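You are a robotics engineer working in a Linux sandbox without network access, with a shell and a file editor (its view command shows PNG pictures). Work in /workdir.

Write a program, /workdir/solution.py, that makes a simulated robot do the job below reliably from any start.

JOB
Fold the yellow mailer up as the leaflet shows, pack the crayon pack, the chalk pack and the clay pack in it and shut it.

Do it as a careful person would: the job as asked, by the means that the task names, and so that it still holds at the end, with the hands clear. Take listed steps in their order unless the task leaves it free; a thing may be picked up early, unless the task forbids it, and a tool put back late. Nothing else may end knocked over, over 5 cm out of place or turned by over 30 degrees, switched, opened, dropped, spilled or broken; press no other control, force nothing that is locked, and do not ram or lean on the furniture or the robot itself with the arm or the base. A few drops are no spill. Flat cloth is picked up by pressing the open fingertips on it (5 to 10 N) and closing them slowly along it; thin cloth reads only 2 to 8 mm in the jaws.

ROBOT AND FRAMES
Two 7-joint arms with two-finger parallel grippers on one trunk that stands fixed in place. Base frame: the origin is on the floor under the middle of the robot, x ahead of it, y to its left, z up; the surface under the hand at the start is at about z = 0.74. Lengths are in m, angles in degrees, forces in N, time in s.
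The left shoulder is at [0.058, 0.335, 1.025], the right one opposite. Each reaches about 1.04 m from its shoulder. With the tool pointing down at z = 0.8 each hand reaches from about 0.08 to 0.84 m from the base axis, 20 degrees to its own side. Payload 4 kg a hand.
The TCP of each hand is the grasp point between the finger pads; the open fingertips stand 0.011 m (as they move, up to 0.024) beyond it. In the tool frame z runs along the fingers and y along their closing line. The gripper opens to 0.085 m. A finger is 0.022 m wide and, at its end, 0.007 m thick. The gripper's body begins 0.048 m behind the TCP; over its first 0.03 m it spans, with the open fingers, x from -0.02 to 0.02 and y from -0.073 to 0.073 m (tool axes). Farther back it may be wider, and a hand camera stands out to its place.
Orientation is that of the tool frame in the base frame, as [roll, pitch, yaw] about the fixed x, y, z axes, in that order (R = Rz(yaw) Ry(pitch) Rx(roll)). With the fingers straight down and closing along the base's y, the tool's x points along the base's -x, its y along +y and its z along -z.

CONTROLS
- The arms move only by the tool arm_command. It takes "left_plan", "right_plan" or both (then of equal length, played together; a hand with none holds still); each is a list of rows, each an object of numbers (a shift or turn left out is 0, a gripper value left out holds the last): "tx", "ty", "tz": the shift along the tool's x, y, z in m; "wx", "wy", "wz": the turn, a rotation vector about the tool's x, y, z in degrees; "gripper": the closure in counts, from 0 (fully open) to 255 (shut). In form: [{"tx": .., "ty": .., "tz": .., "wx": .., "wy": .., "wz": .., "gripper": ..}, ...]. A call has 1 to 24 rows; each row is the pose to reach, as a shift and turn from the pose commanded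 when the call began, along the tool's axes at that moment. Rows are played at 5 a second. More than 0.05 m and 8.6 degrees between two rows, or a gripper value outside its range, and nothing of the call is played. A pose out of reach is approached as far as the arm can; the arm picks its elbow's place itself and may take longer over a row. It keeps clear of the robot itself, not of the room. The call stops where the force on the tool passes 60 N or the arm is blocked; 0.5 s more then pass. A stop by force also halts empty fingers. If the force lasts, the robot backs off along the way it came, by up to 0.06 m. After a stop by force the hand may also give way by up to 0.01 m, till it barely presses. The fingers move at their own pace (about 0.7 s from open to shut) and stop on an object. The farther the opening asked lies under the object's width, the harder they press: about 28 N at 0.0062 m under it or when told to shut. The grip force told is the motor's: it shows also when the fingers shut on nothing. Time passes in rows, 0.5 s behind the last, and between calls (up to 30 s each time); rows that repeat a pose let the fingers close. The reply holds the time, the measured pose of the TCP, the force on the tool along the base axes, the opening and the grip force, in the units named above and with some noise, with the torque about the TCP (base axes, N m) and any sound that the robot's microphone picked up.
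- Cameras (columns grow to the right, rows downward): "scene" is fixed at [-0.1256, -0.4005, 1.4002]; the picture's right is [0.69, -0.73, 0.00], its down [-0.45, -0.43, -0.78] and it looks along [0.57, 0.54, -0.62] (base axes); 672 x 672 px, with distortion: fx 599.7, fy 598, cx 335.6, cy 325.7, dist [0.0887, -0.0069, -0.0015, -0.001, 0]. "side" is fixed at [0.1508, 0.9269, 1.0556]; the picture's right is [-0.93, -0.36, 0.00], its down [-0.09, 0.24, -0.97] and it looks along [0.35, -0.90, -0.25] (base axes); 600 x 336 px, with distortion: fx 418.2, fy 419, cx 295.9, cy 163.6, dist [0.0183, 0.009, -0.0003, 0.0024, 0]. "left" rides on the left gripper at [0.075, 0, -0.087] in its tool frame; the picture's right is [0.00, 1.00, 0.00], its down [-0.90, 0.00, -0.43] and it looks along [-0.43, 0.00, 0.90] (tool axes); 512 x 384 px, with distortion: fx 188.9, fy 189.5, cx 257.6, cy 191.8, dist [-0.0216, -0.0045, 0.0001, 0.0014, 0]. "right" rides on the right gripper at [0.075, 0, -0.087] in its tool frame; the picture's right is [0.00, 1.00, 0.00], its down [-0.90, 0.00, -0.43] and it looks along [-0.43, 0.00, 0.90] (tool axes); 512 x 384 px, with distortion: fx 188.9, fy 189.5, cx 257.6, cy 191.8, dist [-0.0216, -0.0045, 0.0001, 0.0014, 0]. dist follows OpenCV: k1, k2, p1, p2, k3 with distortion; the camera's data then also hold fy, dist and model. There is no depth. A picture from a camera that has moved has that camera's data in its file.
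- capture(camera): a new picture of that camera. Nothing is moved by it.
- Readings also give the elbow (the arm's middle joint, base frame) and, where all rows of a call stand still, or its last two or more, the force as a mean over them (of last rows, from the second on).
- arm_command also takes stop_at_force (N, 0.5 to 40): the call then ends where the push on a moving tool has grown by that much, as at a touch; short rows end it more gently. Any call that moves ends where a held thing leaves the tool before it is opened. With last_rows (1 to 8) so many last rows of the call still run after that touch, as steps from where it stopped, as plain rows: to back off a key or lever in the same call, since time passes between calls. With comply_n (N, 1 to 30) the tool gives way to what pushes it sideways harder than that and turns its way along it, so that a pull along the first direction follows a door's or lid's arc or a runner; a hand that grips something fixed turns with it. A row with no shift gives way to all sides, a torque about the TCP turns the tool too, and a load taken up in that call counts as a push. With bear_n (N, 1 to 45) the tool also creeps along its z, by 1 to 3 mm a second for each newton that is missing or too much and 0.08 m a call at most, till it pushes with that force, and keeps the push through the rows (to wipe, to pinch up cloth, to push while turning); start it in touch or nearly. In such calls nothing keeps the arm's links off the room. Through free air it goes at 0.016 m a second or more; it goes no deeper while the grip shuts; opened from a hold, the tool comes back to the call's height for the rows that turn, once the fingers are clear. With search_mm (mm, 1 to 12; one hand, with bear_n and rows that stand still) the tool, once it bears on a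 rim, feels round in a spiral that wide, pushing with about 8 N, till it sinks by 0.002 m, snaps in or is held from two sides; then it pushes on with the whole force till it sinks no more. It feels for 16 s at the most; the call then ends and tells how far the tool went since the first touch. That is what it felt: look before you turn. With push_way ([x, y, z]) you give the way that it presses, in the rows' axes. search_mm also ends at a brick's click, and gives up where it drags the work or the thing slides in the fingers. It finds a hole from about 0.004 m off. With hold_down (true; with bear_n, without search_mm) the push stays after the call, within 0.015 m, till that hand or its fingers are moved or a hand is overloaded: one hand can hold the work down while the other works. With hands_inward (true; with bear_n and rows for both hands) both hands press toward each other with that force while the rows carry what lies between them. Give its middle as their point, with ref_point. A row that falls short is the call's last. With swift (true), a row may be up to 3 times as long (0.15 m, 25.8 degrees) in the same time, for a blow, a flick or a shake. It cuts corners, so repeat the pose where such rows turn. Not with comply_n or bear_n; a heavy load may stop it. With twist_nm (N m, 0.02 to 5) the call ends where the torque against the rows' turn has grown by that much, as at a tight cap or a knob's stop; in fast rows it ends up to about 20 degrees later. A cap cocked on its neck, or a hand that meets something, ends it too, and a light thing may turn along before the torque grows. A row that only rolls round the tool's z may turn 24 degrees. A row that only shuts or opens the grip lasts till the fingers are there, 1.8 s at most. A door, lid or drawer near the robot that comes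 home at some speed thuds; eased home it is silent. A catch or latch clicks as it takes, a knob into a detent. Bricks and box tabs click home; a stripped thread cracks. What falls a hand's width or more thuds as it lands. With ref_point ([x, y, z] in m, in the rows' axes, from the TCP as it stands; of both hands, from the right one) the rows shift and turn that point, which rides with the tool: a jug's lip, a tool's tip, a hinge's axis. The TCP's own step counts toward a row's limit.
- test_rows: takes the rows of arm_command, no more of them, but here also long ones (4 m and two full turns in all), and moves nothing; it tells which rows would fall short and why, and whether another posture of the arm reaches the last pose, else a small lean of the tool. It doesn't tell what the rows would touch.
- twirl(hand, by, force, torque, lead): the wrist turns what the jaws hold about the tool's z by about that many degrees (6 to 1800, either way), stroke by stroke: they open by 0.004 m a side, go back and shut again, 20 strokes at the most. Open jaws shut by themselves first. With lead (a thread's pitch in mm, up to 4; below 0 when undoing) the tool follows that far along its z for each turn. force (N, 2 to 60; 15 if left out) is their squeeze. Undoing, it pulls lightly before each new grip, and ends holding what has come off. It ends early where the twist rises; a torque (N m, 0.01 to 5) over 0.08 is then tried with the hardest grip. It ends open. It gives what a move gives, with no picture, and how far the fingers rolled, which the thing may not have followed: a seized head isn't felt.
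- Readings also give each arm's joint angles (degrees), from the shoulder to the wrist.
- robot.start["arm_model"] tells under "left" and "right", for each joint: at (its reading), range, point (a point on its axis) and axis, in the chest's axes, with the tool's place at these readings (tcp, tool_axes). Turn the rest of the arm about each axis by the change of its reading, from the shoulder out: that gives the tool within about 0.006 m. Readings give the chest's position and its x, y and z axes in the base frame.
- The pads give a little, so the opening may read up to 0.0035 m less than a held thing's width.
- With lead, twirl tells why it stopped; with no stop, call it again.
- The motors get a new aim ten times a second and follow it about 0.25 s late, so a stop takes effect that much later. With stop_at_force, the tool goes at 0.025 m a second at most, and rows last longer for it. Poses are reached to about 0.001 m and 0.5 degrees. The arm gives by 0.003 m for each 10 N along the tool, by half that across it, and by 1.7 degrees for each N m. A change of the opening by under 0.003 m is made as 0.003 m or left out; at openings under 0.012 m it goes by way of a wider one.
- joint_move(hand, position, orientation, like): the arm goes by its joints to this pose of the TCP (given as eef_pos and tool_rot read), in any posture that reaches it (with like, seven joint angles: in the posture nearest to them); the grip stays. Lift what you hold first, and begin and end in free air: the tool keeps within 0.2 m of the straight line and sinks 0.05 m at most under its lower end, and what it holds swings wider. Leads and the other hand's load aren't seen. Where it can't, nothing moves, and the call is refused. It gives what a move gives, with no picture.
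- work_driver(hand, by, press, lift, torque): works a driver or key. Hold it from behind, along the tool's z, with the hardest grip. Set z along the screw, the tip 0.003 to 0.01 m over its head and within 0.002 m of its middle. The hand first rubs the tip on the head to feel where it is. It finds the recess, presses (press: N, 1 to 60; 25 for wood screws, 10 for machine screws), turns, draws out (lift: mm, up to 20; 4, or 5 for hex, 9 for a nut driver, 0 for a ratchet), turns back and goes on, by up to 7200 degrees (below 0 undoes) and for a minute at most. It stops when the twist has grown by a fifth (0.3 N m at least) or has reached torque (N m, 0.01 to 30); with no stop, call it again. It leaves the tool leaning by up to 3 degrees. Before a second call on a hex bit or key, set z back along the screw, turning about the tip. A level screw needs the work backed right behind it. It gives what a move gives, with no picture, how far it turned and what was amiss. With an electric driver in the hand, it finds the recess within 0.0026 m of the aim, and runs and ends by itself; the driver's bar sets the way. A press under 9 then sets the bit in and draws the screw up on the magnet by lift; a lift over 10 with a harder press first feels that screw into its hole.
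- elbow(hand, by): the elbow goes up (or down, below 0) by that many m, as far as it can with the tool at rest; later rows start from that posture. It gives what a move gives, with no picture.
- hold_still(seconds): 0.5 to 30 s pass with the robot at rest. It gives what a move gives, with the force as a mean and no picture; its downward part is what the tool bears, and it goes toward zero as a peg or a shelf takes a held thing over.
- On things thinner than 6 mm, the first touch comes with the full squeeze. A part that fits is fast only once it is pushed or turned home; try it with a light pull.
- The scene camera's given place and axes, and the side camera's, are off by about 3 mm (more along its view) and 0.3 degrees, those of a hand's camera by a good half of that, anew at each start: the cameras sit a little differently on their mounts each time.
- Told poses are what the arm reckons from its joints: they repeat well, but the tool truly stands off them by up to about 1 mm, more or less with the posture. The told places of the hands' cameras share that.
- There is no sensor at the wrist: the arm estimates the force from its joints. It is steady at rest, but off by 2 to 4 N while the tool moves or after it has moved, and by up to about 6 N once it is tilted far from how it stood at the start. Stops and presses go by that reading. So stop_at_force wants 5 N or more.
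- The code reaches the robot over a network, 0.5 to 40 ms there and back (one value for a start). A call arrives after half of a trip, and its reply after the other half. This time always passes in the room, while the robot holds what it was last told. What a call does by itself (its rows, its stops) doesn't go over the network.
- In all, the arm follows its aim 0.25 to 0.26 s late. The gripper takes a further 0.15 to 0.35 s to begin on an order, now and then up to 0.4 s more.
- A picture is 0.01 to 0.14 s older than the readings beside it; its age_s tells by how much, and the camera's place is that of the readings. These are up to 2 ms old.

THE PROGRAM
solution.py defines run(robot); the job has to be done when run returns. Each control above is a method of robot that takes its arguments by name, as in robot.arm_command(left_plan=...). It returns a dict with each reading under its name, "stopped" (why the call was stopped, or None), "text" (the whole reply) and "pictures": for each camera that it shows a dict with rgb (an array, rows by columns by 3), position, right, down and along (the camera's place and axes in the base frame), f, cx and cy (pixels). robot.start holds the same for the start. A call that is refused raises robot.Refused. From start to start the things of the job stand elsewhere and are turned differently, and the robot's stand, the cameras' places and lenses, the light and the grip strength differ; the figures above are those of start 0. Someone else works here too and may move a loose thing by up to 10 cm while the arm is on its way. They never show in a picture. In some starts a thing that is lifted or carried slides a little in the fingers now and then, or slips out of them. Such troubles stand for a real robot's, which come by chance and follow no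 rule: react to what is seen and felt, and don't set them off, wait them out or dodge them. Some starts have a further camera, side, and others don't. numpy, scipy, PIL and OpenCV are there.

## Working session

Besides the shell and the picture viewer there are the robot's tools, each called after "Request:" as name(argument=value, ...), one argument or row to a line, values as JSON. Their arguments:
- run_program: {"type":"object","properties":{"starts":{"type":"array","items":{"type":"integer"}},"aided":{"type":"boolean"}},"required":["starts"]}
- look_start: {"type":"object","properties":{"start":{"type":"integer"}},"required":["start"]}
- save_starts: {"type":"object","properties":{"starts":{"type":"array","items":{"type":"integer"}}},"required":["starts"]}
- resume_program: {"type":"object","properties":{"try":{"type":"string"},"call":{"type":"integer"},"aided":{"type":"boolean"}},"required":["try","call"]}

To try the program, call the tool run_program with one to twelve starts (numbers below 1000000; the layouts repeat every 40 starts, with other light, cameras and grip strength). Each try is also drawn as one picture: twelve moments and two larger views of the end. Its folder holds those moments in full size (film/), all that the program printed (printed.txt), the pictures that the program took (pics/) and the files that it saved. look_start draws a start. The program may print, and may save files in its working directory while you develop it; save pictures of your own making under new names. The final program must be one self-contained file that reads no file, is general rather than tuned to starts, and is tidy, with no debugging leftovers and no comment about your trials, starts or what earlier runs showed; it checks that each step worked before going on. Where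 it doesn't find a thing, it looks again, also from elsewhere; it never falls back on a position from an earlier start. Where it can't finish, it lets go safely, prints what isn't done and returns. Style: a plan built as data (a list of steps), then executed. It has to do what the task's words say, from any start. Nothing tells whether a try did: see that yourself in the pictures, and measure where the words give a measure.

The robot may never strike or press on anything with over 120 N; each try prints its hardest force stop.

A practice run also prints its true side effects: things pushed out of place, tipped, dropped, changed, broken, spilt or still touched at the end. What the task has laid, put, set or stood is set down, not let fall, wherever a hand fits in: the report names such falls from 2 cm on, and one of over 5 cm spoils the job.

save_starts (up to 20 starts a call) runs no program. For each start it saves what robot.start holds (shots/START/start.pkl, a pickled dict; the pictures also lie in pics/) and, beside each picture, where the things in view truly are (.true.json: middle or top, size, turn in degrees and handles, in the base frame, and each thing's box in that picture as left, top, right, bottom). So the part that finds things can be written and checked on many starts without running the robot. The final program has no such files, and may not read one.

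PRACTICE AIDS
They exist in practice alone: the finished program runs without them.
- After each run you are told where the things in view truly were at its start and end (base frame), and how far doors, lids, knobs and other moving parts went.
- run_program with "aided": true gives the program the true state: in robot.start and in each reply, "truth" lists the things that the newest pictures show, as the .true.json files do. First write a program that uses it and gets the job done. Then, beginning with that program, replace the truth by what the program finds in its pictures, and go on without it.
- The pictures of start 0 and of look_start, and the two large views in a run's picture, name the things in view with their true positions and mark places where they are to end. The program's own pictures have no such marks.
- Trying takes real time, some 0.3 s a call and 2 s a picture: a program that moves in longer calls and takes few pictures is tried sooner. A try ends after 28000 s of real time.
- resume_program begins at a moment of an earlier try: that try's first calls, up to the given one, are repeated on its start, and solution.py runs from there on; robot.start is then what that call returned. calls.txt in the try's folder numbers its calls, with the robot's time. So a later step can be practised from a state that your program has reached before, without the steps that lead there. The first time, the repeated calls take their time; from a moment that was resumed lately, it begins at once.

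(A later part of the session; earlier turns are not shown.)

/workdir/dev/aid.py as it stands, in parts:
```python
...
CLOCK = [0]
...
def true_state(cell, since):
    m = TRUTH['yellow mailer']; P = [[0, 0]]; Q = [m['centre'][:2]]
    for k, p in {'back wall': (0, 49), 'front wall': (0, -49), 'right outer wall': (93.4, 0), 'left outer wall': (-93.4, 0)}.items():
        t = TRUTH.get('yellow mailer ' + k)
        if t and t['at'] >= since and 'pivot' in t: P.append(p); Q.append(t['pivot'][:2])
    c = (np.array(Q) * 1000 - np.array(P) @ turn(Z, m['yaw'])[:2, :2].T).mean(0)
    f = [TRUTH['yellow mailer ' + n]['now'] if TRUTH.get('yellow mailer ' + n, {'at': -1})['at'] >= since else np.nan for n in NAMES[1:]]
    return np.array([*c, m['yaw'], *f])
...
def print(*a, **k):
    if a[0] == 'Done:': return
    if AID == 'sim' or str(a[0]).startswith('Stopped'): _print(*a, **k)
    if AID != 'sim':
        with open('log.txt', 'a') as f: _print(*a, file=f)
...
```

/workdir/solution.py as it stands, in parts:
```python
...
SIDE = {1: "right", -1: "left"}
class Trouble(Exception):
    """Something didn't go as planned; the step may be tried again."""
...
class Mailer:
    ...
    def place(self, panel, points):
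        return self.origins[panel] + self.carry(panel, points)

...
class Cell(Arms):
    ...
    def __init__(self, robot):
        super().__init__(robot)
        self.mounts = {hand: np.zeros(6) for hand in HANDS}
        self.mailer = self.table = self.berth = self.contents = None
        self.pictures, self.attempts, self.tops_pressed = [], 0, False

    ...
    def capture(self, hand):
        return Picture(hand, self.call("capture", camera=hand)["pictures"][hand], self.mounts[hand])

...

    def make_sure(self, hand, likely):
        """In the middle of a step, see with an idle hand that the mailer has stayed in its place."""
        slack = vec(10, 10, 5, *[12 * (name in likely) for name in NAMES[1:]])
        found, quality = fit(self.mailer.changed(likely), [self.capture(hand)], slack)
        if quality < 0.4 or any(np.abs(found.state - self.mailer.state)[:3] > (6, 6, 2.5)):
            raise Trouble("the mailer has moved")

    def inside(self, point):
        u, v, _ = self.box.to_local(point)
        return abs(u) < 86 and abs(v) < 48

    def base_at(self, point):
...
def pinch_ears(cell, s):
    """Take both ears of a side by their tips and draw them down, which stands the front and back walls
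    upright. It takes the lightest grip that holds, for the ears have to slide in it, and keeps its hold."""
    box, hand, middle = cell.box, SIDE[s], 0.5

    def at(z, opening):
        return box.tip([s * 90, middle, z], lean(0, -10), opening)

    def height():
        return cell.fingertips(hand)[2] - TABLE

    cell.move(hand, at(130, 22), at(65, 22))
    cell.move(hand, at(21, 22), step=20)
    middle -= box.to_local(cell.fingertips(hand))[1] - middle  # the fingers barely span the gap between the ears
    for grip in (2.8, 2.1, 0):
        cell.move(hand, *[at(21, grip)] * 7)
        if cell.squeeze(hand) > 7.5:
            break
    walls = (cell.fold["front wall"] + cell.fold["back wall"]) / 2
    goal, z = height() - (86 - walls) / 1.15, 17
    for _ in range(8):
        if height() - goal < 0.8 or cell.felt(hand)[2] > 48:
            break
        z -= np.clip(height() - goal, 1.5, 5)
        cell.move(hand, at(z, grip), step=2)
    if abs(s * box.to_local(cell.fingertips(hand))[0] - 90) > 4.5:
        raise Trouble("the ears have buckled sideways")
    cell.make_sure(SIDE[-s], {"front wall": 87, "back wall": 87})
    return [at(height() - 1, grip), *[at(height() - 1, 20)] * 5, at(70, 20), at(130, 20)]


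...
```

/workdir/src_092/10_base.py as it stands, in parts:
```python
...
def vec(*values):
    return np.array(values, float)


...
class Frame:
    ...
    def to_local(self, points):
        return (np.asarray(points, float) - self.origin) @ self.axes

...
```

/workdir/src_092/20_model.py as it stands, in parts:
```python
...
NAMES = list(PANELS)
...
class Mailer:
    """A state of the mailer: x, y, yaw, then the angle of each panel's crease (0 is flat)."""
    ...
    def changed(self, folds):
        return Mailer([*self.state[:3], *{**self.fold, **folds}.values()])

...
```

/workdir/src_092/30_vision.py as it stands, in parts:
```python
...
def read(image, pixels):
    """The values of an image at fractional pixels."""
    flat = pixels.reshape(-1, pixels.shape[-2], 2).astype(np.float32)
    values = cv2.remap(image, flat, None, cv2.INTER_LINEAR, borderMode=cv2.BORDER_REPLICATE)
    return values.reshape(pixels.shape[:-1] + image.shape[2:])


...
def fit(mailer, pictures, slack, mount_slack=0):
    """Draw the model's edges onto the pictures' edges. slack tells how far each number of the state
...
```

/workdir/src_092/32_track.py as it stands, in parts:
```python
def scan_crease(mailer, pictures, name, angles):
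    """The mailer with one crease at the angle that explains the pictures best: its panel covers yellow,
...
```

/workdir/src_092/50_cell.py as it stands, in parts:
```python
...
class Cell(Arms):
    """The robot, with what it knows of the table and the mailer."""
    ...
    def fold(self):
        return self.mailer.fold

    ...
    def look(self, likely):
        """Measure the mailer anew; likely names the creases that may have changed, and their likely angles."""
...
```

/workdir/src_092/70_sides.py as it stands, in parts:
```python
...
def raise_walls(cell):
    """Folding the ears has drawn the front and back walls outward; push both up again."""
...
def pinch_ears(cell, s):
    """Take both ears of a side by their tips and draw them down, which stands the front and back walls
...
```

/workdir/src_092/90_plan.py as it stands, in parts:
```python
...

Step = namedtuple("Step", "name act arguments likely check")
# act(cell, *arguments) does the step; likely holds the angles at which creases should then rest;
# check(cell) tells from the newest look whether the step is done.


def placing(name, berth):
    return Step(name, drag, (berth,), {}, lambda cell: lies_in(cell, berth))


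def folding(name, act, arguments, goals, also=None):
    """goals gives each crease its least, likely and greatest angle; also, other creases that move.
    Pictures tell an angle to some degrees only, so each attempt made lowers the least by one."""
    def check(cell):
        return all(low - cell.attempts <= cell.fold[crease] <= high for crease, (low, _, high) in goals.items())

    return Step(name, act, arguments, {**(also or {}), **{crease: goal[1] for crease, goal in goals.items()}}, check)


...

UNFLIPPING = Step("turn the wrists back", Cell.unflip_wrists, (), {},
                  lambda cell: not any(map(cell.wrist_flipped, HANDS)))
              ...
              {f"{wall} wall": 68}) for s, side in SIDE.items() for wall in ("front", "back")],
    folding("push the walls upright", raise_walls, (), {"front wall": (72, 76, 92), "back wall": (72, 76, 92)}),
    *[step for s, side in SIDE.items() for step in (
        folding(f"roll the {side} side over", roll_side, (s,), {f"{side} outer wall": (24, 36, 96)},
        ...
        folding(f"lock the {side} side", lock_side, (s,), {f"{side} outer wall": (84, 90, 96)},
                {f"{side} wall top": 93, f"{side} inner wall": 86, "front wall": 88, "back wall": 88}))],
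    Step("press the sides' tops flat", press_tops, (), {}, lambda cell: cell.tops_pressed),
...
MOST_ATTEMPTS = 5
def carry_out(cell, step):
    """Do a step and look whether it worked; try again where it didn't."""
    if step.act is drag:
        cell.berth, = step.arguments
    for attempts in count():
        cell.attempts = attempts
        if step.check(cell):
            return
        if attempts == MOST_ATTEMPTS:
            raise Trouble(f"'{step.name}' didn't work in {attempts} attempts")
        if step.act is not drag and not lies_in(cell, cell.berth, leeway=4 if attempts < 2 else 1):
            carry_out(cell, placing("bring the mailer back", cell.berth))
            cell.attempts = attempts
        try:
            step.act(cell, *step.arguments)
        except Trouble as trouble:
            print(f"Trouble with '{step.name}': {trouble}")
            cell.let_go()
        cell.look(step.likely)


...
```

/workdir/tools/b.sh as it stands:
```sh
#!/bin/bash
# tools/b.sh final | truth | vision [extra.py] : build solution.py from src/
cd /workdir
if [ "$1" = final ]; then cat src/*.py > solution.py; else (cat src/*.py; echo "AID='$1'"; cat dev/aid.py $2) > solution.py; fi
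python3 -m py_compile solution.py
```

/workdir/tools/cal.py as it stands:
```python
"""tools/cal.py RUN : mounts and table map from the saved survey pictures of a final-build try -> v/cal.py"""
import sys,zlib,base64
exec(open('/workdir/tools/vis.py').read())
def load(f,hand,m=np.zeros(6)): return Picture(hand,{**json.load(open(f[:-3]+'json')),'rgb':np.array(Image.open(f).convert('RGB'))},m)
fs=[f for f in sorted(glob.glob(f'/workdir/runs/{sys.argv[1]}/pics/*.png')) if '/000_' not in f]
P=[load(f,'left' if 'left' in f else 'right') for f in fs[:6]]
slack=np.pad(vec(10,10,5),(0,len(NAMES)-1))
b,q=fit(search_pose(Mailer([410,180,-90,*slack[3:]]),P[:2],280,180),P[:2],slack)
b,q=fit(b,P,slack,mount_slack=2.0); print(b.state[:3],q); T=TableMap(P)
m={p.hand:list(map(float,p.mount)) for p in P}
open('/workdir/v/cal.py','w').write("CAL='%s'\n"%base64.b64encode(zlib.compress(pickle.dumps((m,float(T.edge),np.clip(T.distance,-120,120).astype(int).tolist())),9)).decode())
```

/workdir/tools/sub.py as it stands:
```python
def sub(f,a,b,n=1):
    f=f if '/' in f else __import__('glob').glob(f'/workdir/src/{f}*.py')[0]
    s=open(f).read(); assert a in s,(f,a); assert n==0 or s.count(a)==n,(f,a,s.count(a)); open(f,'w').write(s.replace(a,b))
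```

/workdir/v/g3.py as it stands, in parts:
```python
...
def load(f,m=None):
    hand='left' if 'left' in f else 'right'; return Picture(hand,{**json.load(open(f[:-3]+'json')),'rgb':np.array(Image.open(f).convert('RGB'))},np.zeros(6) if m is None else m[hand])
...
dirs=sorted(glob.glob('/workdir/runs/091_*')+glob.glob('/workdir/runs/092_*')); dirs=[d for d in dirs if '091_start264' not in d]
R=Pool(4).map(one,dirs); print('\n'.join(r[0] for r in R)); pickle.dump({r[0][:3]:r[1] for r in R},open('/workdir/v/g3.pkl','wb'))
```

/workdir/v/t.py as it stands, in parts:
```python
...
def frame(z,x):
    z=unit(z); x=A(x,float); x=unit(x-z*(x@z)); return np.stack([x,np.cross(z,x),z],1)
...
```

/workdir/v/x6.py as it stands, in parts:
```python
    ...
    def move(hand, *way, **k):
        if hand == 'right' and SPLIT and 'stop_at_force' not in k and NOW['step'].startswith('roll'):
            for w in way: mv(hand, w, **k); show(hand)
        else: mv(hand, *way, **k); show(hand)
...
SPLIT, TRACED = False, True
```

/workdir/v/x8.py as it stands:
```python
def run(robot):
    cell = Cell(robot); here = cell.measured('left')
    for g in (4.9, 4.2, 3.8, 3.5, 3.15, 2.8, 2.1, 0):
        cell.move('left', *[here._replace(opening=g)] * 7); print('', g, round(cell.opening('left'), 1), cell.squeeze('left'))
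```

```bash
cd /workdir; python3 tools/cal.py 092_start300; (cat v/cal.py v/x6.py; echo "FIRST='push the walls upright'; LAST=FIRST; MOST_ATTEMPTS=1"; ) | sed "s/K = (.*/K = ('front wall','back wall','lid','right lid wing','right back ear','left back ear')/" > v/x7.py; tools/b.sh vision v/x7.py; sed -n 216,247p runs/092_start300/calls.txt | tr '\n' ';'
```

```text
[313.85 201.33 -68.55] 0.973361747469366
216 308.4 s capture;217 310.3 s arm_command;218 311.6 s arm_command;219 312.9 s arm_command;220 313.9 s arm_command;221 315.6 s arm_command;222 316.9 s arm_command;223 318.6 s arm_command;224 322.1 s arm_command;225 324.6 s arm_command;226 326.3 s arm_command;227 328.0 s arm_command;228 329.7 s arm_command;229 332.0 s arm_command;230 332.0 s capture;231 332.1 s capture;232 334.7 s arm_command;233 336.2 s arm_command;234 337.5 s arm_command;235 338.4 s arm_command;236 339.3 s arm_command;237 341.8 s arm_command;238 343.1 s arm_command;239 344.8 s arm_command;240 348.5 s arm_command;241 350.9 s arm_command;242 352.6 s arm_command;243 354.5 s arm_command;244 356.2 s arm_command;245 357.7 s arm_command;246 357.8 s capture;247 357.8 s capture;
```

Request:
resume_program(
  try="092_start300",
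  call=216,
  aided=true,
)

```text
start 300: the program ran to its end; ended at 334 s after 66 calls; force stops 0; side effects: none; picture: runs/093_start300/film.png
truly, at the start (base frame, m): yellow mailer middle [0.314, 0.201, 0.741], turned -69.0 degrees; crayon pack middle [0.298, -0.11, 0.753], turned -82.0 degrees; yellow mailer inside top [0.318, 0.203, 0.743], turned -69.0 degrees; chalk pack middle [0.378, -0.104, 0.753], turned -91.0 degrees; clay pack middle [0.458, -0.098, 0.753], turned -83.0 degrees; yellow mailer lid middle [0.459, 0.258, 0.741], turned to -0.0 degrees (shut 90.0, open 0.0); yellow mailer tuck flap middle [0.527, 0.285, 0.741], turned to -0.0 degrees (shut 90.0, open 0.0); yellow mailer left lid wing middle [0.421, 0.354, 0.741], turned to 0.0 degrees (shut 90.0, open 0.0); yellow mailer back wall middle [0.388, 0.23, 0.741], turned to -0.0 degrees (shut 90.0, open 0.0); yellow mailer left back ear middle [0.346, 0.333, 0.741], turned to 0.0 degrees (shut 90.0, open 0.0); yellow mailer right lid wing middle [0.497, 0.162, 0.741], turned to 0.0 degrees (shut 90.0, open 0.0); art goods tray middle [0.378, -0.104, 0.747], turned -86.0 degrees; mailer leaflet middle [0.719, 0.239, 0.873], turned -77.0 degrees; yellow mailer right back ear middle [0.426, 0.126, 0.741], turned to 0.0 degrees (shut 90.0, open 0.0); yellow mailer left outer wall middle [0.27, 0.316, 0.741], turned to -0.0 degrees (shut 90.0, open 0.0); green plug middle [0.477, -0.277, 0.746], turned -90.0 degrees
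truly, at the end (base frame, m): yellow mailer middle [0.434, 0.248, 0.741], turned -97.0 degrees; crayon pack middle [0.298, -0.11, 0.753], turned -82.0 degrees; yellow mailer inside top [0.438, 0.248, 0.743], turned -97.0 degrees; chalk pack middle [0.378, -0.104, 0.753], turned -91.0 degrees; clay pack middle [0.458, -0.098, 0.753], turned -83.0 degrees; yellow mailer tuck flap middle [0.53, 0.237, 0.913], turned to 21.3 degrees (shut 90.0, open 0.0); yellow mailer right lid wing middle [0.504, 0.136, 0.842], turned to 1.5 degrees (shut 90.0, open 0.0); yellow mailer left lid wing middle [0.529, 0.341, 0.842], turned to 0.1 degrees (shut 90.0, open 0.0); yellow mailer lid middle [0.517, 0.238, 0.842], turned to 0.7 degrees (shut 90.0, open 0.0); yellow mailer left front ear middle [0.409, 0.34, 0.774], turned to 94.0 degrees (shut 90.0, open 0.0); yellow mailer right front ear middle [0.388, 0.164, 0.774], turned to 92.5 degrees (shut 90.0, open 0.0); yellow mailer right back ear middle [0.462, 0.156, 0.775], turned to 93.7 degrees (shut 90.0, open 0.0); yellow mailer left back ear middle [0.483, 0.332, 0.775], turned to 93.9 degrees (shut 90.0, open 0.0); yellow mailer right inner wall middle [0.413, 0.064, 0.754], turned to 24.4 degrees (shut 90.0, open 0.0); yellow mailer left inner wall middle [0.456, 0.432, 0.753], turned to 22.6 degrees (shut 90.0, open 0.0); yellow mailer right wall top middle [0.416, 0.093, 0.742], turned to 0.8 degrees (shut 90.0, open 0.0)
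truly, parts that move: yellow mailer lid turns from 90 (shut) to 0 (open) degrees: -0 at the start, -0 to 14.1 on the way, 0.7 at the end; yellow mailer tuck flap turns from 90 (shut) to 0 (open) degrees: -0 at the start, -0 to 47.3 on the way, 21.3 at the end; yellow mailer left lid wing turns from 90 (shut) to 0 (open) degrees: 0 at the start, 0 to 0.2 on the way, 0.1 at the end; yellow mailer back wall turns from 90 (shut) to 0 (open) degrees: -0 at the start, -0.1 to 145 on the way, 71.1 at the end; yellow mailer left back ear turns from 90 (shut) to 0 (open) degrees: 0 at the start, -16.2 to 172 on the way, 93.9 at the end; yellow mailer right lid wing turns from 90 (shut) to 0 (open) degrees: 0 at the start, 0 to 2.9 on the way, 1.5 at the end; yellow mailer right back ear turns from 90 (shut) to 0 (open) degrees: 0 at the start, -16.3 to 172 on the way, 93.7 at the end; yellow mailer left outer wall turns from 90 (shut) to 0 (open) degrees: -0 at the start, -0.1 to 0.1 on the way, 0.1 at the end
```

```bash
cd /workdir; cat runs/093_start300/log.txt; python3 - <<'E'
import pickle,numpy as np
np.set_printoptions(precision=0,suppress=True,linewidth=200)
T=pickle.load(open('runs/093_start300/trace.pkl','rb'))
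for t in T: print(t['n'],t['hands'],t['pose']['right'][0],np.array(t['q']['right']),1000*np.array(t['elbow']['right']),[l[:160] for l in t['text'].split('\n') if 'reach' in l or 'short' in l or 'itself' in l])
E
```

```text
[7 309s F3] start: [434. 248. -97.] fw=56 bw=54 | q0.95 [ 0.5 -0.3  0.1] 
model fw=56 bw=54 lid=-4 rlw=-2 rbe=94 lbe=95
  13 left [-0.  0. -0.] fw=57 bw=51 lid=0 rbe=94 lbe=94 tip [-28.  -8.  10.] R [ 0. -1.  2.] 0 L [1. 2. 0.]
  18 left [-0.  0. -0.] fw=57 bw=51 lid=0 rbe=94 lbe=94 tip [-29.  -8.   4.] R [ 0. -1.  2.] 0 L [-0.  2. 28.]
  23 left [-0.  0. -0.] fw=57 bw=51 lid=0 rbe=94 lbe=94 tip [-29.  -8.   4.] R [ 0. -1.  2.] 0 L [ 2.  1. 35.]
  28 right [-0.  0. -0.] fw=57 bw=51 lid=0 rbe=94 lbe=94 tip [  68. -115.   37.] R [0. 0. 3.] 0 L [ 2.  1. 36.]
  33 right [ 0.  0. -0.] fw=93 bw=51 lid=0 rbe=94 lbe=94 tip [ 68. -60.  38.] R [ 0. -7.  4.] 0 L [ 2.  1. 35.]
  38 right [ 0.  0. -0.] fw=74 bw=51 lid=0 rbe=94 lbe=94 tip [ 69. -78.  38.] R [-0.  3.  3.] 0 L [ 2.  1. 35.]
  43 right [ 0.  0. -0.] fw=74 bw=51 lid=0 rlw=0 rbe=94 lbe=94 tip [122. 161.  98.] R [ 4. -0.  2.] 0 L [ 2.  1. 35.]
  48 right [ 0.  0. -0.] fw=74 bw=92 lid=1 rlw=3 rbe=94 lbe=94 tip [122.  55. 108.] R [1. 2. 2.] 0 L [ 2.  1. 35.]
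  53 right [ 0.  0. -0.] fw=74 bw=72 lid=1 rlw=2 rbe=94 lbe=94 tip [122. 101. 104.] R [-1. -1.  3.] 0 L [ 2.  1. 36.]
  58 right [ 0.  0. -0.] fw=74 bw=71 lid=1 rbe=94 lbe=94 tip [215.   1. 150.] R [2. 1. 3.] 0 L [ 2.  1. 35.]
  63 left [-0.  0. -0.] fw=74 bw=71 lid=1 rlw=2 lbe=94 tip [-28. -32. 132.] R [2. 1. 3.] 0 L [-0.  0.  0.]
[66 334s F36] push the walls upright: [434.3 248.  -97. ] fw=74 bw=71 lid=1 rlw=2 llw=0 | q0.93 [0.3 0.2 0.3] 
5 ['left', 'right'] [ 397.  101. 1053.] [ 44.  35. -16.  58.   9.  88. 117.] [ 235. -168. 1372.] []
8 ['left', 'right'] [362.  57. 915.] [ 28.  25. -22. 107.  -4.  33. 129.] [ 219. -253. 1407.] []
9 ['left'] [362.  57. 915.] [ 28.  25. -22. 107.  -4.  33. 129.] [ 219. -252. 1407.] []
14 ['left'] [362.  57. 915.] [ 28.  25. -22. 107.  -4.  33. 129.] [ 219. -252. 1407.] []
19 ['left'] [361.  57. 915.] [ 28.  25. -22. 107.  -4.  33. 129.] [ 219. -252. 1407.] []
24 ['right'] [311. 186. 799.] [ 52.  43. -12.  99.   3.  20. 111.] [ 241. -109. 1334.] []
29 ['right'] [366. 179. 801.] [ 44.  46. -16.  94.   4.  24. 116.] [ 280. -127. 1321.] []
34 ['right'] [348. 181. 801.] [ 46.  45. -15.  96.   4.  23. 114.] [ 268. -122. 1326.] []
39 ['right'] [579.  99. 860.] [ 24.  52. -19.  66.  -0.  50. 139.] [ 364. -202. 1287.] []
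44 ['right'] [474. 112. 870.] [ 29.  42. -18.  86.  -1.  39. 133.] [ 306. -200. 1340.] []
49 ['right'] [519. 106. 867.] [ 26.  46. -19.  78.  -1.  44. 136.] [ 332. -203. 1319.] []
54 ['right'] [408.  26. 912.] [ 20.  28. -24. 104.  -4.  36. 137.] [ 243. -271. 1399.] []
59 ['left'] [409.  26. 912.] [ 20.  28. -24. 104.  -4.  36. 137.] [ 244. -271. 1399.] []
64 ['left', 'right'] [ 397.  101. 1053.] [ 44.  35. -15.  58.   8.  88. 118.] [ 234. -167. 1372.] []
```

```bash
cd /workdir; cat > v/g4.py <<'E'
exec(open('/workdir/v/g3.py').read().split('def one')[0])
S=pickle.load(open('/workdir/v/g3.pkl','rb'))
def one(n):
    cv2.setNumThreads(1)
    s=S[n]; m=Mailer(s['m']); P=[load(s['fs'][s['k']],s['M'])]
    likely={'front wall':87,'back wall':87}; sl=vec(10,10,5,*[12*(n in likely) for n in NAMES[1:]])
    out=n
    f=m.changed(likely)
    for name in likely: f=scan_crease(f,P,name,range(54,96,3))
    out+=f" scan {f.fold['front wall']:.0f}/{f.fold['back wall']:.0f}"
    f,q=fit(f,P,sl); out+=f" fit {f.fold['front wall']:.0f}/{f.fold['back wall']:.0f} q{q:.2f} {m.frame.to_local(f.frame.origin)[:2].round()} {f.frame.yaw-m.frame.yaw:.1f}"
    for folds in ({'front wall':86},{'back wall':86},{'front wall':86,'back wall':86}):
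        f,q=fit(m.changed(folds),P,sl); out+=f" | {f.fold['front wall']:.0f}/{f.fold['back wall']:.0f} q{q:.2f}"
    return out
from multiprocessing import Pool
print('\n'.join(Pool(4).map(one,S)))
E
python3 v/g4.py
(cat v/cal.py v/x6.py; cat <<'E'
FIRST='lock the right side'; LAST=FIRST; MOST_ATTEMPTS=1
def carry_out(cell, s):
    raise_walls(cell); cell.look({'front wall':76,'back wall':76}); print('model',cell.fold['front wall'],cell.fold['back wall'])
    r=pinch_ears(cell,-1); cell.move('left',*r); cell.look({})
E
) | sed "s/K = (.*/K = ('front wall','back wall','lid','right lid wing','right outer wall','right inner wall','left back ear')/" > v/x7.py; tools/b.sh vision v/x7.py
```

```text
244 scan 93/87 fit 89/86 q0.86 [-0. -1.] -0.3 | 84/72 q0.58 | 82/86 q0.83 | 84/86 q0.89
245 scan 81/90 fit 81/88 q0.88 [-1. -1.] -0.4 | 83/77 q0.61 | 81/88 q0.89 | 83/88 q0.92
252 scan 81/84 fit 81/83 q0.71 [0. 1.] 0.1 | 85/61 q0.47 | 81/83 q0.70 | 83/83 q0.68
262 scan 81/84 fit 80/81 q0.81 [ 1. -2.] -0.3 | 86/72 q0.63 | 80/81 q0.80 | 86/81 q0.91
265 scan 81/87 fit 81/85 q0.87 [-0. -2.] -0.3 | 85/68 q0.62 | 81/85 q0.88 | 85/85 q0.93
266 scan 81/87 fit 80/85 q0.82 [-0. -1.] -0.2 | 86/70 q0.55 | 80/85 q0.82 | 86/85 q0.87
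267 scan 87/87 fit 85/87 q0.75 [-0. -2.] 0.0 | 85/78 q0.49 | 79/87 q0.74 | 85/87 q0.76
270 scan 93/84 fit 85/85 q0.80 [ 0. -0.] -0.7 | 85/67 q0.57 | 80/85 q0.76 | 85/85 q0.81
273 scan 81/87 fit 82/87 q0.66 [-1.  1.] -0.2 | 87/74 q0.41 | 82/87 q0.65 | 85/87 q0.65
274 scan 87/87 fit 81/86 q0.93 [-0. -1.] -0.4 | 84/72 q0.60 | 81/86 q0.93 | 84/86 q0.93
279 scan 87/87 fit 81/87 q0.88 [1. 1.] -0.6 | 82/73 q0.61 | 81/87 q0.88 | 81/87 q0.88
264 scan 90/84 fit 88/85 q0.67 [-0.  1.] -0.1 | 84/69 q0.40 | 86/85 q0.66 | 87/85 q0.66
280 scan 90/84 fit 83/86 q0.66 [-0.  6.] -0.4 | 82/72 q0.46 | 82/85 q0.69 | 83/86 q0.67
281 scan 81/87 fit 80/85 q0.72 [-0.  1.] -0.4 | 87/67 q0.48 | 79/85 q0.72 | 87/85 q0.74
283 scan 78/87 fit 78/87 q0.68 [-1. -1.] -0.1 | 83/72 q0.35 | 78/87 q0.69 | 78/87 q0.63
287 scan 81/84 fit 81/84 q0.85 [-0. -2.] -0.7 | 85/68 q0.57 | 81/84 q0.86 | 85/84 q0.87
289 scan 87/87 fit 85/85 q0.92 [-0. -1.] -0.4 | 85/70 q0.60 | 80/85 q0.87 | 84/85 q0.89
294 scan 81/87 fit 80/85 q0.91 [-1. -0.] 0.0 | 85/72 q0.61 | 80/85 q0.90 | 85/85 q0.93
297 scan 84/84 fit 83/85 q0.94 [-0.  2.] -0.6 | 82/70 q0.56 | 82/86 q0.91 | 83/85 q0.94
300 scan 78/63 fit 82/62 q0.80 [-0. -4.] -0.1 | 85/62 q0.81 | 82/82 q0.54 | 85/82 q0.57
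308 scan 81/87 fit 81/87 q0.85 [-0. -0.] -0.1 | 84/72 q0.56 | 80/87 q0.85 | 84/87 q0.89
312 scan 81/84 fit 80/85 q0.74 [-0.  0.] -0.3 | 85/76 q0.53 | 79/85 q0.73 | 84/85 q0.74
316 scan 93/87 fit 86/86 q0.75 [-0.  0.] -0.4 | 86/69 q0.47 | 82/86 q0.68 | 86/86 q0.75
```

Request:
resume_program(
  try="092_start300",
  call=276,
  aided=true,
)

```text
start 300: the program ran to its end; ended at 453 s after 110 calls; force stops 0; side effects: none; picture: runs/094_start300/film.png
truly, at the start (base frame, m): yellow mailer middle [0.314, 0.201, 0.741], turned -69.0 degrees; crayon pack middle [0.298, -0.11, 0.753], turned -82.0 degrees; yellow mailer inside top [0.318, 0.203, 0.743], turned -69.0 degrees; chalk pack middle [0.378, -0.104, 0.753], turned -91.0 degrees; clay pack middle [0.458, -0.098, 0.753], turned -83.0 degrees; yellow mailer lid middle [0.459, 0.258, 0.741], turned to -0.0 degrees (shut 90.0, open 0.0); yellow mailer tuck flap middle [0.527, 0.285, 0.741], turned to -0.0 degrees (shut 90.0, open 0.0); yellow mailer left lid wing middle [0.421, 0.354, 0.741], turned to 0.0 degrees (shut 90.0, open 0.0); yellow mailer back wall middle [0.388, 0.23, 0.741], turned to -0.0 degrees (shut 90.0, open 0.0); yellow mailer left back ear middle [0.346, 0.333, 0.741], turned to 0.0 degrees (shut 90.0, open 0.0); yellow mailer right lid wing middle [0.497, 0.162, 0.741], turned to 0.0 degrees (shut 90.0, open 0.0); art goods tray middle [0.378, -0.104, 0.747], turned -86.0 degrees; mailer leaflet middle [0.719, 0.239, 0.873], turned -77.0 degrees; yellow mailer right back ear middle [0.426, 0.126, 0.741], turned to 0.0 degrees (shut 90.0, open 0.0); yellow mailer left outer wall middle [0.27, 0.316, 0.741], turned to -0.0 degrees (shut 90.0, open 0.0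); green plug middle [0.477, -0.277, 0.746], turned -90.0 degrees
truly, at the end (base frame, m): yellow mailer middle [0.433, 0.249, 0.741], turned -96.0 degrees; crayon pack middle [0.298, -0.11, 0.753], turned -82.0 degrees; yellow mailer inside top [0.437, 0.249, 0.743], turned -96.0 degrees; chalk pack middle [0.378, -0.104, 0.753], turned -91.0 degrees; clay pack middle [0.458, -0.098, 0.753], turned -83.0 degrees; yellow mailer tuck flap middle [0.527, 0.24, 0.914], turned to 21.3 degrees (shut 90.0, open 0.0); yellow mailer right inner wall middle [0.421, 0.128, 0.818], turned to 2.8 degrees (shut 90.0, open 0.0); yellow mailer right lid wing middle [0.504, 0.138, 0.843], turned to 1.2 degrees (shut 90.0, open 0.0); yellow mailer left lid wing middle [0.525, 0.344, 0.843], turned to 0.1 degrees (shut 90.0, open 0.0); yellow mailer right wall top middle [0.42, 0.117, 0.788], turned to 60.7 degrees (shut 90.0, open 0.0); yellow mailer lid middle [0.515, 0.241, 0.843], turned to 1.3 degrees (shut 90.0, open 0.0); yellow mailer left front ear middle [0.407, 0.342, 0.774], turned to 89.0 degrees (shut 90.0, open 0.0); yellow mailer right front ear middle [0.388, 0.162, 0.774], turned to 87.6 degrees (shut 90.0, open 0.0); yellow mailer right back ear middle [0.462, 0.156, 0.775], turned to 89.9 degrees (shut 90.0, open 0.0); yellow mailer left back ear middle [0.48, 0.335, 0.775], turned to 88.9 degrees (shut 90.0, open 0.0); yellow mailer right outer wall middle [0.422, 0.136, 0.763], turned to 47.1 degrees (shut 90.0, open 0.0)
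truly, parts that move: yellow mailer lid turns from 90 (shut) to 0 (open) degrees: -0 at the start, -0 to 2.5 on the way, 1.3 at the end; yellow mailer tuck flap turns from 90 (shut) to 0 (open) degrees: -0 at the start, -0 to 21.4 on the way, 21.3 at the end; yellow mailer left lid wing turns from 90 (shut) to 0 (open) degrees: 0 at the start, 0 to 0.1 on the way, 0.1 at the end; yellow mailer back wall turns from 90 (shut) to 0 (open) degrees: -0 at the start, -0 to 91.9 on the way, 71.3 at the end; yellow mailer left back ear turns from 90 (shut) to 0 (open) degrees: 0 at the start, 0 to 93.9 on the way, 88.9 at the end; yellow mailer right lid wing turns from 90 (shut) to 0 (open) degrees: 0 at the start, 0 to 2.7 on the way, 1.2 at the end; yellow mailer right back ear turns from 90 (shut) to 0 (open) degrees: 0 at the start, 0 to 122.6 on the way, 89.9 at the end; yellow mailer left outer wall turns from 90 (shut) to 0 (open) degrees: -0 at the start, -0 to 0.2 on the way, 0.1 at the end
```

```bash
cd /workdir; cat runs/094_start300/log.txt
```

```text
[7 409s F4] start: [432.9 248.4 -96. ] fw=70 bw=67 | q0.92 [ 0.5 -0.2  0.1] 
model fw=70 bw=67 lid=1 rlw=0 row=47 riw=4 lbe=93
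  13 left [-0. -0. -0.] fw=70 bw=68 lid=1 riw=3 lbe=94 tip [-29.  -9.   9.] R [0. 2. 2.] 0 L [-0.  1.  0.]
  18 left [-0. -0. -0.] fw=70 bw=68 lid=1 riw=3 lbe=94 tip [-29.  -9.   4.] R [0. 2. 2.] 0 L [-1.  1. 29.]
  23 left [-0. -0. -0.] fw=70 bw=68 lid=1 riw=3 lbe=94 tip [-29.  -9.   4.] R [0. 2. 2.] 0 L [-1. -1. 38.]
  28 right [-0. -0. -0.] fw=70 bw=68 lid=1 row=48 riw=3 lbe=94 tip [  68. -114.   39.] R [ 0. -1.  3.] 0 L [-1. -1. 38.]
  33 right [ 0. -0. -0.] fw=92 bw=68 lid=1 row=47 riw=3 lbe=94 tip [ 68. -60.  38.] R [ 0. -9.  4.] 0 L [-0. -0. 37.]
  38 right [ 0. -0. -0.] fw=74 bw=68 lid=1 row=47 riw=3 lbe=94 tip [ 67. -78.  38.] R [-0.  1.  0.] 0 L [-1. -0. 38.]
  43 right [ 0. -0. -0.] fw=74 bw=68 lid=1 rlw=1 lbe=94 tip [121. 161.  98.] R [-1. -0.  3.] 0 L [-0. -0. 38.]
  48 right [ 0. -0. -0.] fw=74 bw=91 lid=2 rlw=1 riw=3 lbe=94 tip [122.  57. 108.] R [1. 2. 0.] 0 L [-1. -0. 38.]
  53 right [ 0. -0. -0.] fw=74 bw=72 lid=1 rlw=1 riw=3 lbe=94 tip [121. 100. 105.] R [ 1. -3.  4.] 0 L [-0. -0. 38.]
  58 right [ 0. -0. -0.] fw=74 bw=71 lid=1 riw=3 lbe=94 tip [215.  -0. 149.] R [1. 1. 4.] 0 L [-0. -0. 38.]
  63 left [-0.  0. -0.] fw=74 bw=71 lid=1 rlw=1 riw=3 lbe=94 tip [-29. -33. 132.] R [2. 0. 3.] 0 L [-1.  2.  0.]
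[66 436s F38] start: [433.4 248.2 -96. ] fw=74 bw=71 rfe=88 llw=0 | q0.91 [-0.   0.3  0.4] rfe-15
model 74.78211691716497 69.95723943493644
  71 left [-0. -0. -0.] fw=74 bw=71 lid=1 lbe=94 tip [-90.  -0.  64.] R [3. 1. 4.] 0 L [1. 0. 0.]
  76 left [-0. -0. -0.] fw=74 bw=71 lid=1 lbe=94 tip [-90.  -0.  20.] R [3. 1. 3.] 0 L [0. 1. 1.]
  81 left [-0.  1. -0.] fw=74 bw=71 lid=1 lbe=89 tip [-91.   1.  20.] R [3. 1. 3.] 0 L [1. 1. 1.]
  86 left [-0.  1. -0.] fw=74 bw=71 lid=1 lbe=89 tip [-91.   1.  20.] R [3. 1. 3.] 0 L [1. 1. 1.]
  91 left [-0.  1. -0.] fw=78 bw=74 lid=1 lbe=89 tip [-91.   1.  17.] R [3. 1. 3.] 0 L [-0. -2. 15.]
  96 left [-0.  1. -0.] fw=86 bw=82 lid=1 lbe=89 tip [-91.   1.  10.] R [3. 1. 3.] 0 L [ 0. -2. 12.]
  101 left [-0.  1. -0.] fw=90 bw=85 lid=1 lbe=89 tip [-91.   1.   7.] R [3. 1. 3.] 0 L [ 0. -1. 10.]
  107 left [-0.  1. -0.] fw=74 bw=71 lid=1 rlw=1 lbe=89 tip [-90.   1. 130.] R [3. 0. 3.] 0 L [0. 1. 0.]
[110 453s F15] start: [433.2 249.  -96. ] rfe=88 rbe=90 lbe=89 | q0.90 [0.5 0.8 0.4] rfe-15
```

```bash
cd /workdir; python3 - <<'E'
import pickle,numpy as np,glob
for f in sorted(glob.glob('runs/0[6-9]*/trace.pkl'))[-40:]:
    T=pickle.load(open(f,'rb')); r=[(round(t['pose']['left'][2],1),t['aim']['left'][2],round(t['grip']['left'])) for t in T if 'pinch_ears' in t['who']]
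    if r: print(f[5:18],r[2:8])
E
python3 - <<'E'
exec(open('/workdir/tools/sub.py').read())
sub('50','''        """In the middle of a step, see with an idle hand that the mailer has stayed in its place."""
        slack = vec(10, 10, 5, *[12 * (name in likely) for name in NAMES[1:]])
        found, quality = fit(self.mailer.changed(likely), [self.capture(hand)], slack)
        if quality < 0.4 or any(np.abs(found.state - self.mailer.state)[:3] > (6, 6, 2.5)):
            raise Trouble("the mailer has moved")
''','''        """In the middle of a step, see with an idle hand that the mailer has stayed in its place.
        Returns the angles of the creases in likely."""
        pictures, model = [self.capture(hand)], self.mailer.changed(likely)
        for name in likely:
            model = scan_crease(model, pictures, name, range(54, 96, 3))
        found, quality = fit(model, pictures, vec(10, 10, 5, *[12 * (name in likely) for name in NAMES[1:]]))
        if quality < 0.4 or any(np.abs(found.state - self.mailer.state)[:3] > (9, 6, 2.5)):
            raise Trouble("the mailer has moved")
        return [found.fold[name] for name in likely]
''')
sub('50','def make_sure(','def glance(')
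sub('50','''self.pictures, self.attempts, self.tops_pressed = [], 0, False''','''self.pictures, self.attempts, self.pinch_place, self.tops_pressed = [], 0, 0.5, False''')
sub('70','''    box, hand, middle = cell.box, SIDE[s], 0.5
''','''    box, hand, front, back = cell.box, SIDE[s], cell.fold["front wall"], cell.fold["back wall"]
    middle = cell.pinch_place + 0.2 * (front - back)
''')
sub('70','''    walls = (cell.fold["front wall"] + cell.fold["back wall"]) / 2
    goal, z = height() - (86 - walls) / 1.15, 17
''','''    goal, z = height() - (86 - (front + back) / 2) / 1.15, 17
''')
sub('70','''    cell.make_sure(SIDE[-s], {"front wall": 87, "back wall": 87})
''','''    front, back = cell.glance(SIDE[-s], {"front wall": 87, "back wall": 87})
    if min(front, back) < 75:
        cell.pinch_place += 2 * np.sign(front - back)
        raise Trouble("an ear isn't between the jaws")
''')
sub('90','''Step = namedtuple("Step", "name act arguments likely check")
# act(cell, *arguments) does the step; likely holds the angles at which creases should then rest;
# check(cell) tells from the newest look whether the step is done.
''','''Step = namedtuple("Step", "name act arguments likely check needs", defaults=[None])
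# act(cell, *arguments) does the step; likely holds the angles at which creases should then rest;
# check(cell) tells from the newest look whether the step is done; needs is a step that has to hold
# before each attempt.
''')
sub('90','def folding(name, act, arguments, goals, also=None):','def folding(name, act, arguments, goals, also=None, needs=None):')
sub('90','''    return Step(name, act, arguments, {**(also or {}), **{crease: goal[1] for crease, goal in goals.items()}}, check)
''','''    likely = {**(also or {}), **{crease: goal[1] for crease, goal in goals.items()}}
    return Step(name, act, arguments, likely, check, needs)
''')
sub('90','''UNFLIPPING = Step(''','''def raising(least):
    return folding("push the walls upright", raise_walls, (),
                   {"front wall": (least, 76, 100), "back wall": (least, 76, 100)})


UNFLIPPING = Step(''')
sub('90','''    folding("push the walls upright", raise_walls, (), {"front wall": (72, 76, 92), "back wall": (72, 76, 92)}),
''','''    raising(70),
''')
sub('90','''"front wall": 88, "back wall": 88}))],''','''"front wall": 88, "back wall": 88}, raising(72)))],''')
sub('90','''            carry_out(cell, placing("bring the mailer back", cell.berth))
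            cell.attempts = attempts
''','''            carry_out(cell, placing("bring the mailer back", cell.berth))
        if step.needs:
            carry_out(cell, step.needs)
        cell.attempts = attempts
''')
E
tools/b.sh final; awk 'length>120' solution.py; sed -n 1,30p src/90_plan.py >/dev/null
```

```text
066_start110/ [(2.7, 22, 20), (3.0, 0.3, 19), (3.0, 0.3, 20), (3.0, 0.3, 20)]
066_start113/ [(3.3, 22, 29), (3.3, 0.3, 29), (3.3, 0.3, 29), (3.3, 0.3, 29)]
066_start119/ [(2.7, 22, 29), (2.7, 0.3, 28), (3.1, 0.3, 27), (3.7, 0.3, 28), (3.1, 0.3, 27), (22.1, 0.0, 0)]
066_start80/t [(2.7, 22, 32), (2.7, 0.3, 32), (2.7, 0.3, 32), (3.2, 0.3, 32)]
066_start82/t [(2.7, 22, 16), (2.7, 0.3, 15), (3.0, 0.3, 16), (3.0, 0.3, 16)]
066_start84/t [(2.9, 22, 37), (3.2, 0.3, 37), (3.2, 0.3, 37), (3.2, 0.3, 37), (2.9, 0.3, 37), (22.1, 0.0, 0)]
066_start88/t [(2.8, 22, 33), (3.2, 0.3, 33), (3.2, 0.3, 33), (2.8, 0.3, 34)]
066_start95/t [(2.7, 22, 32), (2.7, 0.3, 32), (3.0, 0.3, 32), (3.0, 0.3, 32)]
066_start96/t [(2.9, 22, 36), (3.2, 0.3, 36), (3.2, 0.3, 36), (3.2, 0.3, 36)]
066_start97/t [(2.6, 22, 22), (2.6, 0.3, 22), (3.3, 0.3, 22), (3.3, 0.3, 22)]
067_start119/ [(3.1, 22, 9), (2.7, 2.0, 9), (3.1, 2.0, 9), (3.1, 2.0, 9)]
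068_start101/ [(2.7, 22, 38), (2.7, 1.7, 37), (2.7, 1.7, 37), (2.7, 1.7, 37)]
068_start102/ [(2.7, 22, 27), (3.2, 1.7, 28), (3.2, 1.7, 27), (3.2, 1.7, 28)]
068_start103/ [(2.9, 22, 16), (3.2, 1.7, 17), (2.9, 1.7, 17), (3.2, 1.7, 17)]
068_start104/ [(2.8, 22, 29), (3.2, 1.7, 29), (3.2, 1.7, 29), (3.2, 1.7, 29)]
068_start105/ [(2.9, 22, 36), (3.2, 1.7, 36), (3.2, 1.7, 36), (3.2, 1.7, 36)]
068_start107/ [(3.2, 22, 20), (3.2, 1.7, 20), (3.2, 1.7, 21), (3.2, 1.7, 21)]
068_start110/ [(2.7, 22, 20), (3.0, 1.7, 20), (3.0, 1.7, 20), (3.0, 1.7, 19)]
068_start84/t [(3.2, 22, 37), (3.2, 1.7, 36), (3.2, 1.7, 36), (3.2, 1.7, 37), (3.2, 1.7, 37)]
068_start98/t [(3.2, 22, 24), (3.2, 1.7, 25), (3.2, 1.7, 25), (3.2, 1.7, 25)]
068_start99/t [(3.1, 22, 18), (3.1, 1.7, 17), (3.1, 1.7, 18), (3.1, 1.7, 17)]
070_start152/ [(3.1, 22, 34), (3.1, 1.7, 34), (3.1, 1.7, 34), (3.6, 1.7, 34), (3.1, 1.7, 35), (22.1, 0.0, 0)]
070_start154/ [(3.2, 22, 31), (3.2, 1.7, 31), (3.2, 1.7, 32), (3.2, 1.7, 31)]
071_start101/ [(2.7, 22, 37), (3.3, 0, 38), (3.3, 0, 37), (3.3, 0, 37)]
071_start103/ [(3.2, 22, 16), (3.2, 0, 17), (3.2, 0, 17), (3.2, 0, 16)]
071_start105/ [(2.9, 22, 11), (3.2, 2, 12), (3.2, 2, 12), (3.2, 2, 12)]
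071_start152/ [(2.9, 22, 34), (3.1, 2, 34), (3.1, 2, 34), (3.1, 2, 34)]
071_start84/t [(3.2, 22, 37), (3.2, 2, 37), (3.2, 2, 37), (3.2, 2, 37), (3.2, 2, 37)]
071_start98/t [(3.2, 22, 25), (3.2, 2, 24), (3.2, 2, 24), (3.2, 2, 25)]
073_start101/ [(2.7, 22, 13), (3.3, 2.8, 12), (3.3, 2.8, 12), (3.3, 2.8, 12)]
073_start105/ [(2.9, 22, 12), (2.9, 2.8, 12), (3.2, 2.8, 12), (3.2, 2.8, 12)]
073_start152/ [(2.9, 22, 11), (3.1, 2.8, 11), (3.1, 2.8, 11), (3.1, 2.8, 11)]
073_start84/t [(2.9, 22, 13), (3.2, 2.8, 13), (3.2, 2.8, 13), (3.2, 2.8, 13)]
073_start98/t [(3.2, 22, 8), (3.2, 2.8, 8), (3.2, 2.8, 8), (3.2, 2.8, 8)]
084_start222/ [(2.9, 22, 23), (2.9, 2.8, 24), (3.2, 2.8, 24), (3.2, 2.8, 23)]
088_start222/ [(3.2, 22, 23), (3.2, 2.8, 23), (3.2, 2.8, 24), (3.2, 2.8, 24)]
090_start222/ [(3.5, 22, 0), (3.2, 3.5, 0), (2.9, 2.8, 23), (3.2, 2.1, 23), (3.2, 2.1, 24), (3.2, 2.1, 24)]
094_start300/ [(2.9, 22, 7), (2.9, 2.8, 23), (3.2, 2.1, 23), (3.2, 2.1, 24), (3.2, 2.1, 23)]
```

```bash
cd /workdir; (cat v/cal.py v/x6.py; cat <<'E'
FIRST='lock the right side'; LAST="press the sides' tops flat"; TRACED=False
_glance = Cell.glance
def glance(self, *a):
    r = _glance(self, *a); t = true_state(self, CLOCK[0]); print('   glance', np.round(r), 'true', t[3:5], 'place', self.pinch_place); return r
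Cell.glance = glance
E
) > v/x7.py; tools/b.sh vision v/x7.py
```

```text
(no output)
```

Request:
resume_program(
  try="092_start300",
  call=276,
  aided=true,
)

```text
start 300: the program ran to its end; ended at 602 s after 126 calls; force stops 0; side effects: none; picture: runs/095_start300/film.png
truly, at the start (base frame, m): yellow mailer middle [0.314, 0.201, 0.741], turned -69.0 degrees; crayon pack middle [0.298, -0.11, 0.753], turned -82.0 degrees; yellow mailer inside top [0.318, 0.203, 0.743], turned -69.0 degrees; chalk pack middle [0.378, -0.104, 0.753], turned -91.0 degrees; clay pack middle [0.458, -0.098, 0.753], turned -83.0 degrees; yellow mailer lid middle [0.459, 0.258, 0.741], turned to -0.0 degrees (shut 90.0, open 0.0); yellow mailer tuck flap middle [0.527, 0.285, 0.741], turned to -0.0 degrees (shut 90.0, open 0.0); yellow mailer left lid wing middle [0.421, 0.354, 0.741], turned to 0.0 degrees (shut 90.0, open 0.0); yellow mailer back wall middle [0.388, 0.23, 0.741], turned to -0.0 degrees (shut 90.0, open 0.0); yellow mailer left back ear middle [0.346, 0.333, 0.741], turned to 0.0 degrees (shut 90.0, open 0.0); yellow mailer right lid wing middle [0.497, 0.162, 0.741], turned to 0.0 degrees (shut 90.0, open 0.0); art goods tray middle [0.378, -0.104, 0.747], turned -86.0 degrees; mailer leaflet middle [0.719, 0.239, 0.873], turned -77.0 degrees; yellow mailer right back ear middle [0.426, 0.126, 0.741], turned to 0.0 degrees (shut 90.0, open 0.0); yellow mailer left outer wall middle [0.27, 0.316, 0.741], turned to -0.0 degrees (shut 90.0, open 0.0); green plug middle [0.477, -0.277, 0.746], turned -90.0 degrees
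truly, at the end (base frame, m): yellow mailer middle [0.432, 0.248, 0.741], turned -95.0 degrees; crayon pack middle [0.298, -0.11, 0.753], turned -82.0 degrees; yellow mailer inside top [0.436, 0.248, 0.743], turned -95.0 degrees; chalk pack middle [0.378, -0.104, 0.753], turned -91.0 degrees; clay pack middle [0.458, -0.098, 0.753], turned -83.0 degrees; yellow mailer tuck flap middle [0.471, 0.244, 0.919], turned to 21.3 degrees (shut 90.0, open 0.0); yellow mailer left lid wing middle [0.49, 0.347, 0.848], turned to 0.1 degrees (shut 90.0, open 0.0); yellow mailer right lid wing middle [0.472, 0.141, 0.848], turned to 1.2 degrees (shut 90.0, open 0.0); yellow mailer left wall top middle [0.44, 0.338, 0.8], turned to 94.4 degrees (shut 90.0, open 0.0); yellow mailer right wall top middle [0.424, 0.158, 0.8], turned to 94.1 degrees (shut 90.0, open 0.0); yellow mailer lid middle [0.481, 0.244, 0.848], turned to 1.2 degrees (shut 90.0, open 0.0); yellow mailer left outer wall middle [0.441, 0.341, 0.771], turned to 89.6 degrees (shut 90.0, open 0.0); yellow mailer right outer wall middle [0.424, 0.155, 0.771], turned to 89.6 degrees (shut 90.0, open 0.0); yellow mailer left inner wall middle [0.44, 0.334, 0.771], turned to 84.9 degrees (shut 90.0, open 0.0); yellow mailer left front ear middle [0.413, 0.34, 0.769], turned to 89.9 degrees (shut 90.0, open 0.0); yellow mailer right front ear middle [0.397, 0.161, 0.769], turned to 89.6 degrees (shut 90.0, open 0.0)
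truly, parts that move: yellow mailer lid turns from 90 (shut) to 0 (open) degrees: -0 at the start, -0 to 2.6 on the way, 1.2 at the end; yellow mailer tuck flap turns from 90 (shut) to 0 (open) degrees: -0 at the start, -0 to 21.3 on the way, 21.3 at the end; yellow mailer left lid wing turns from 90 (shut) to 0 (open) degrees: 0 at the start, 0 to 0.1 on the way, 0.1 at the end; yellow mailer back wall turns from 90 (shut) to 0 (open) degrees: -0 at the start, -0 to 91.1 on the way, 89.4 at the end; yellow mailer left back ear turns from 90 (shut) to 0 (open) degrees: 0 at the start, 0 to 93.8 on the way, 89.9 at the end; yellow mailer right lid wing turns from 90 (shut) to 0 (open) degrees: 0 at the start, 0 to 1.5 on the way, 1.2 at the end; yellow mailer right back ear turns from 90 (shut) to 0 (open) degrees: 0 at the start, 0 to 90.3 on the way, 89.4 at the end; yellow mailer left outer wall turns from 90 (shut) to 0 (open) degrees: -0 at the start, -0 to 90.4 on the way, 89.6 at the end
```

```bash
cd /workdir; cat runs/095_start300/log.txt; (cat v/x7.py; echo "LAST=FIRST") > v/x8.py; tools/b.sh vision v/x8.py; sed -i 's/= \[\], 0, 0.5, False/= [], 0, 5.5, False/' solution.py; grep -c "0, 5.5, False" solution.py
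```

```text
[7 409s F5] start: [432.9 248.4 -96. ] fw=70 bw=67 | q0.91 [ 0.6 -0.1  0.1] 
model row=47 rwt=61 riw=4 fw=70 bw=67 rfe=72 rbe=88
[22 433s F38] push the walls upright: [432.7 248.2 -96. ] fw=74 bw=71 rfe=88 | q0.91 [0.1 0.4 0.2] rfe-15
[37 458s F40] push the walls upright: [432.2 248.7 -96. ] rfe=88 rbe=90 lfe=94 | q0.92 [0.2 0.5 0.4] rfe-14
[52 482s F37] push the walls upright: [431.3 248.8 -95. ] rfe=88 rbe=90 lfe=94 | q0.91 [ 0.7  0.3 -0.3] rfe-13 rbe-4
   glance [81. 84.] true [90.1 86.3] place 0.5
   [64] stopped in row 6 (right hand): the held thing left the tool; the commanded pose is now the measured one
   [71] heard: click
[80 527s F27] push the walls upright: [433.1 249.  -95. ] fw=81 bw=85 lid=1 rfe=89 rbe=90 row=90 rwt=94 riw=85 lbe=89 | q0.92 [-1.3 -0.6 -0.3] rfe-15 riw+8
[95 556s F38] roll the left side over: [433.  247.9 -95. ] fw=91 lid=1 rfe=89 rbe=90 riw=85 low=43 lwt=56 liw=26 | q0.85 [-1.7 -0.5 -0.4] fw-9 lid+4 lwt-5 liw+11
   [110] heard: click
[119 593s F38] push the walls upright: [432.5 247.9 -95. ] fw=91 lid=1 lbe=90 low=90 lwt=94 liw=85 | q0.87 [-1.6 -0.9 -0.5] fw-9 lid+5 liw+5
[126 602s F37] press the sides' tops flat: [432.3 248.  -95. ] fw=90 bw=90 lid=1 lbe=90 liw=85 | q0.89 [ 0.3 -1.  -0.3] 
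1
```

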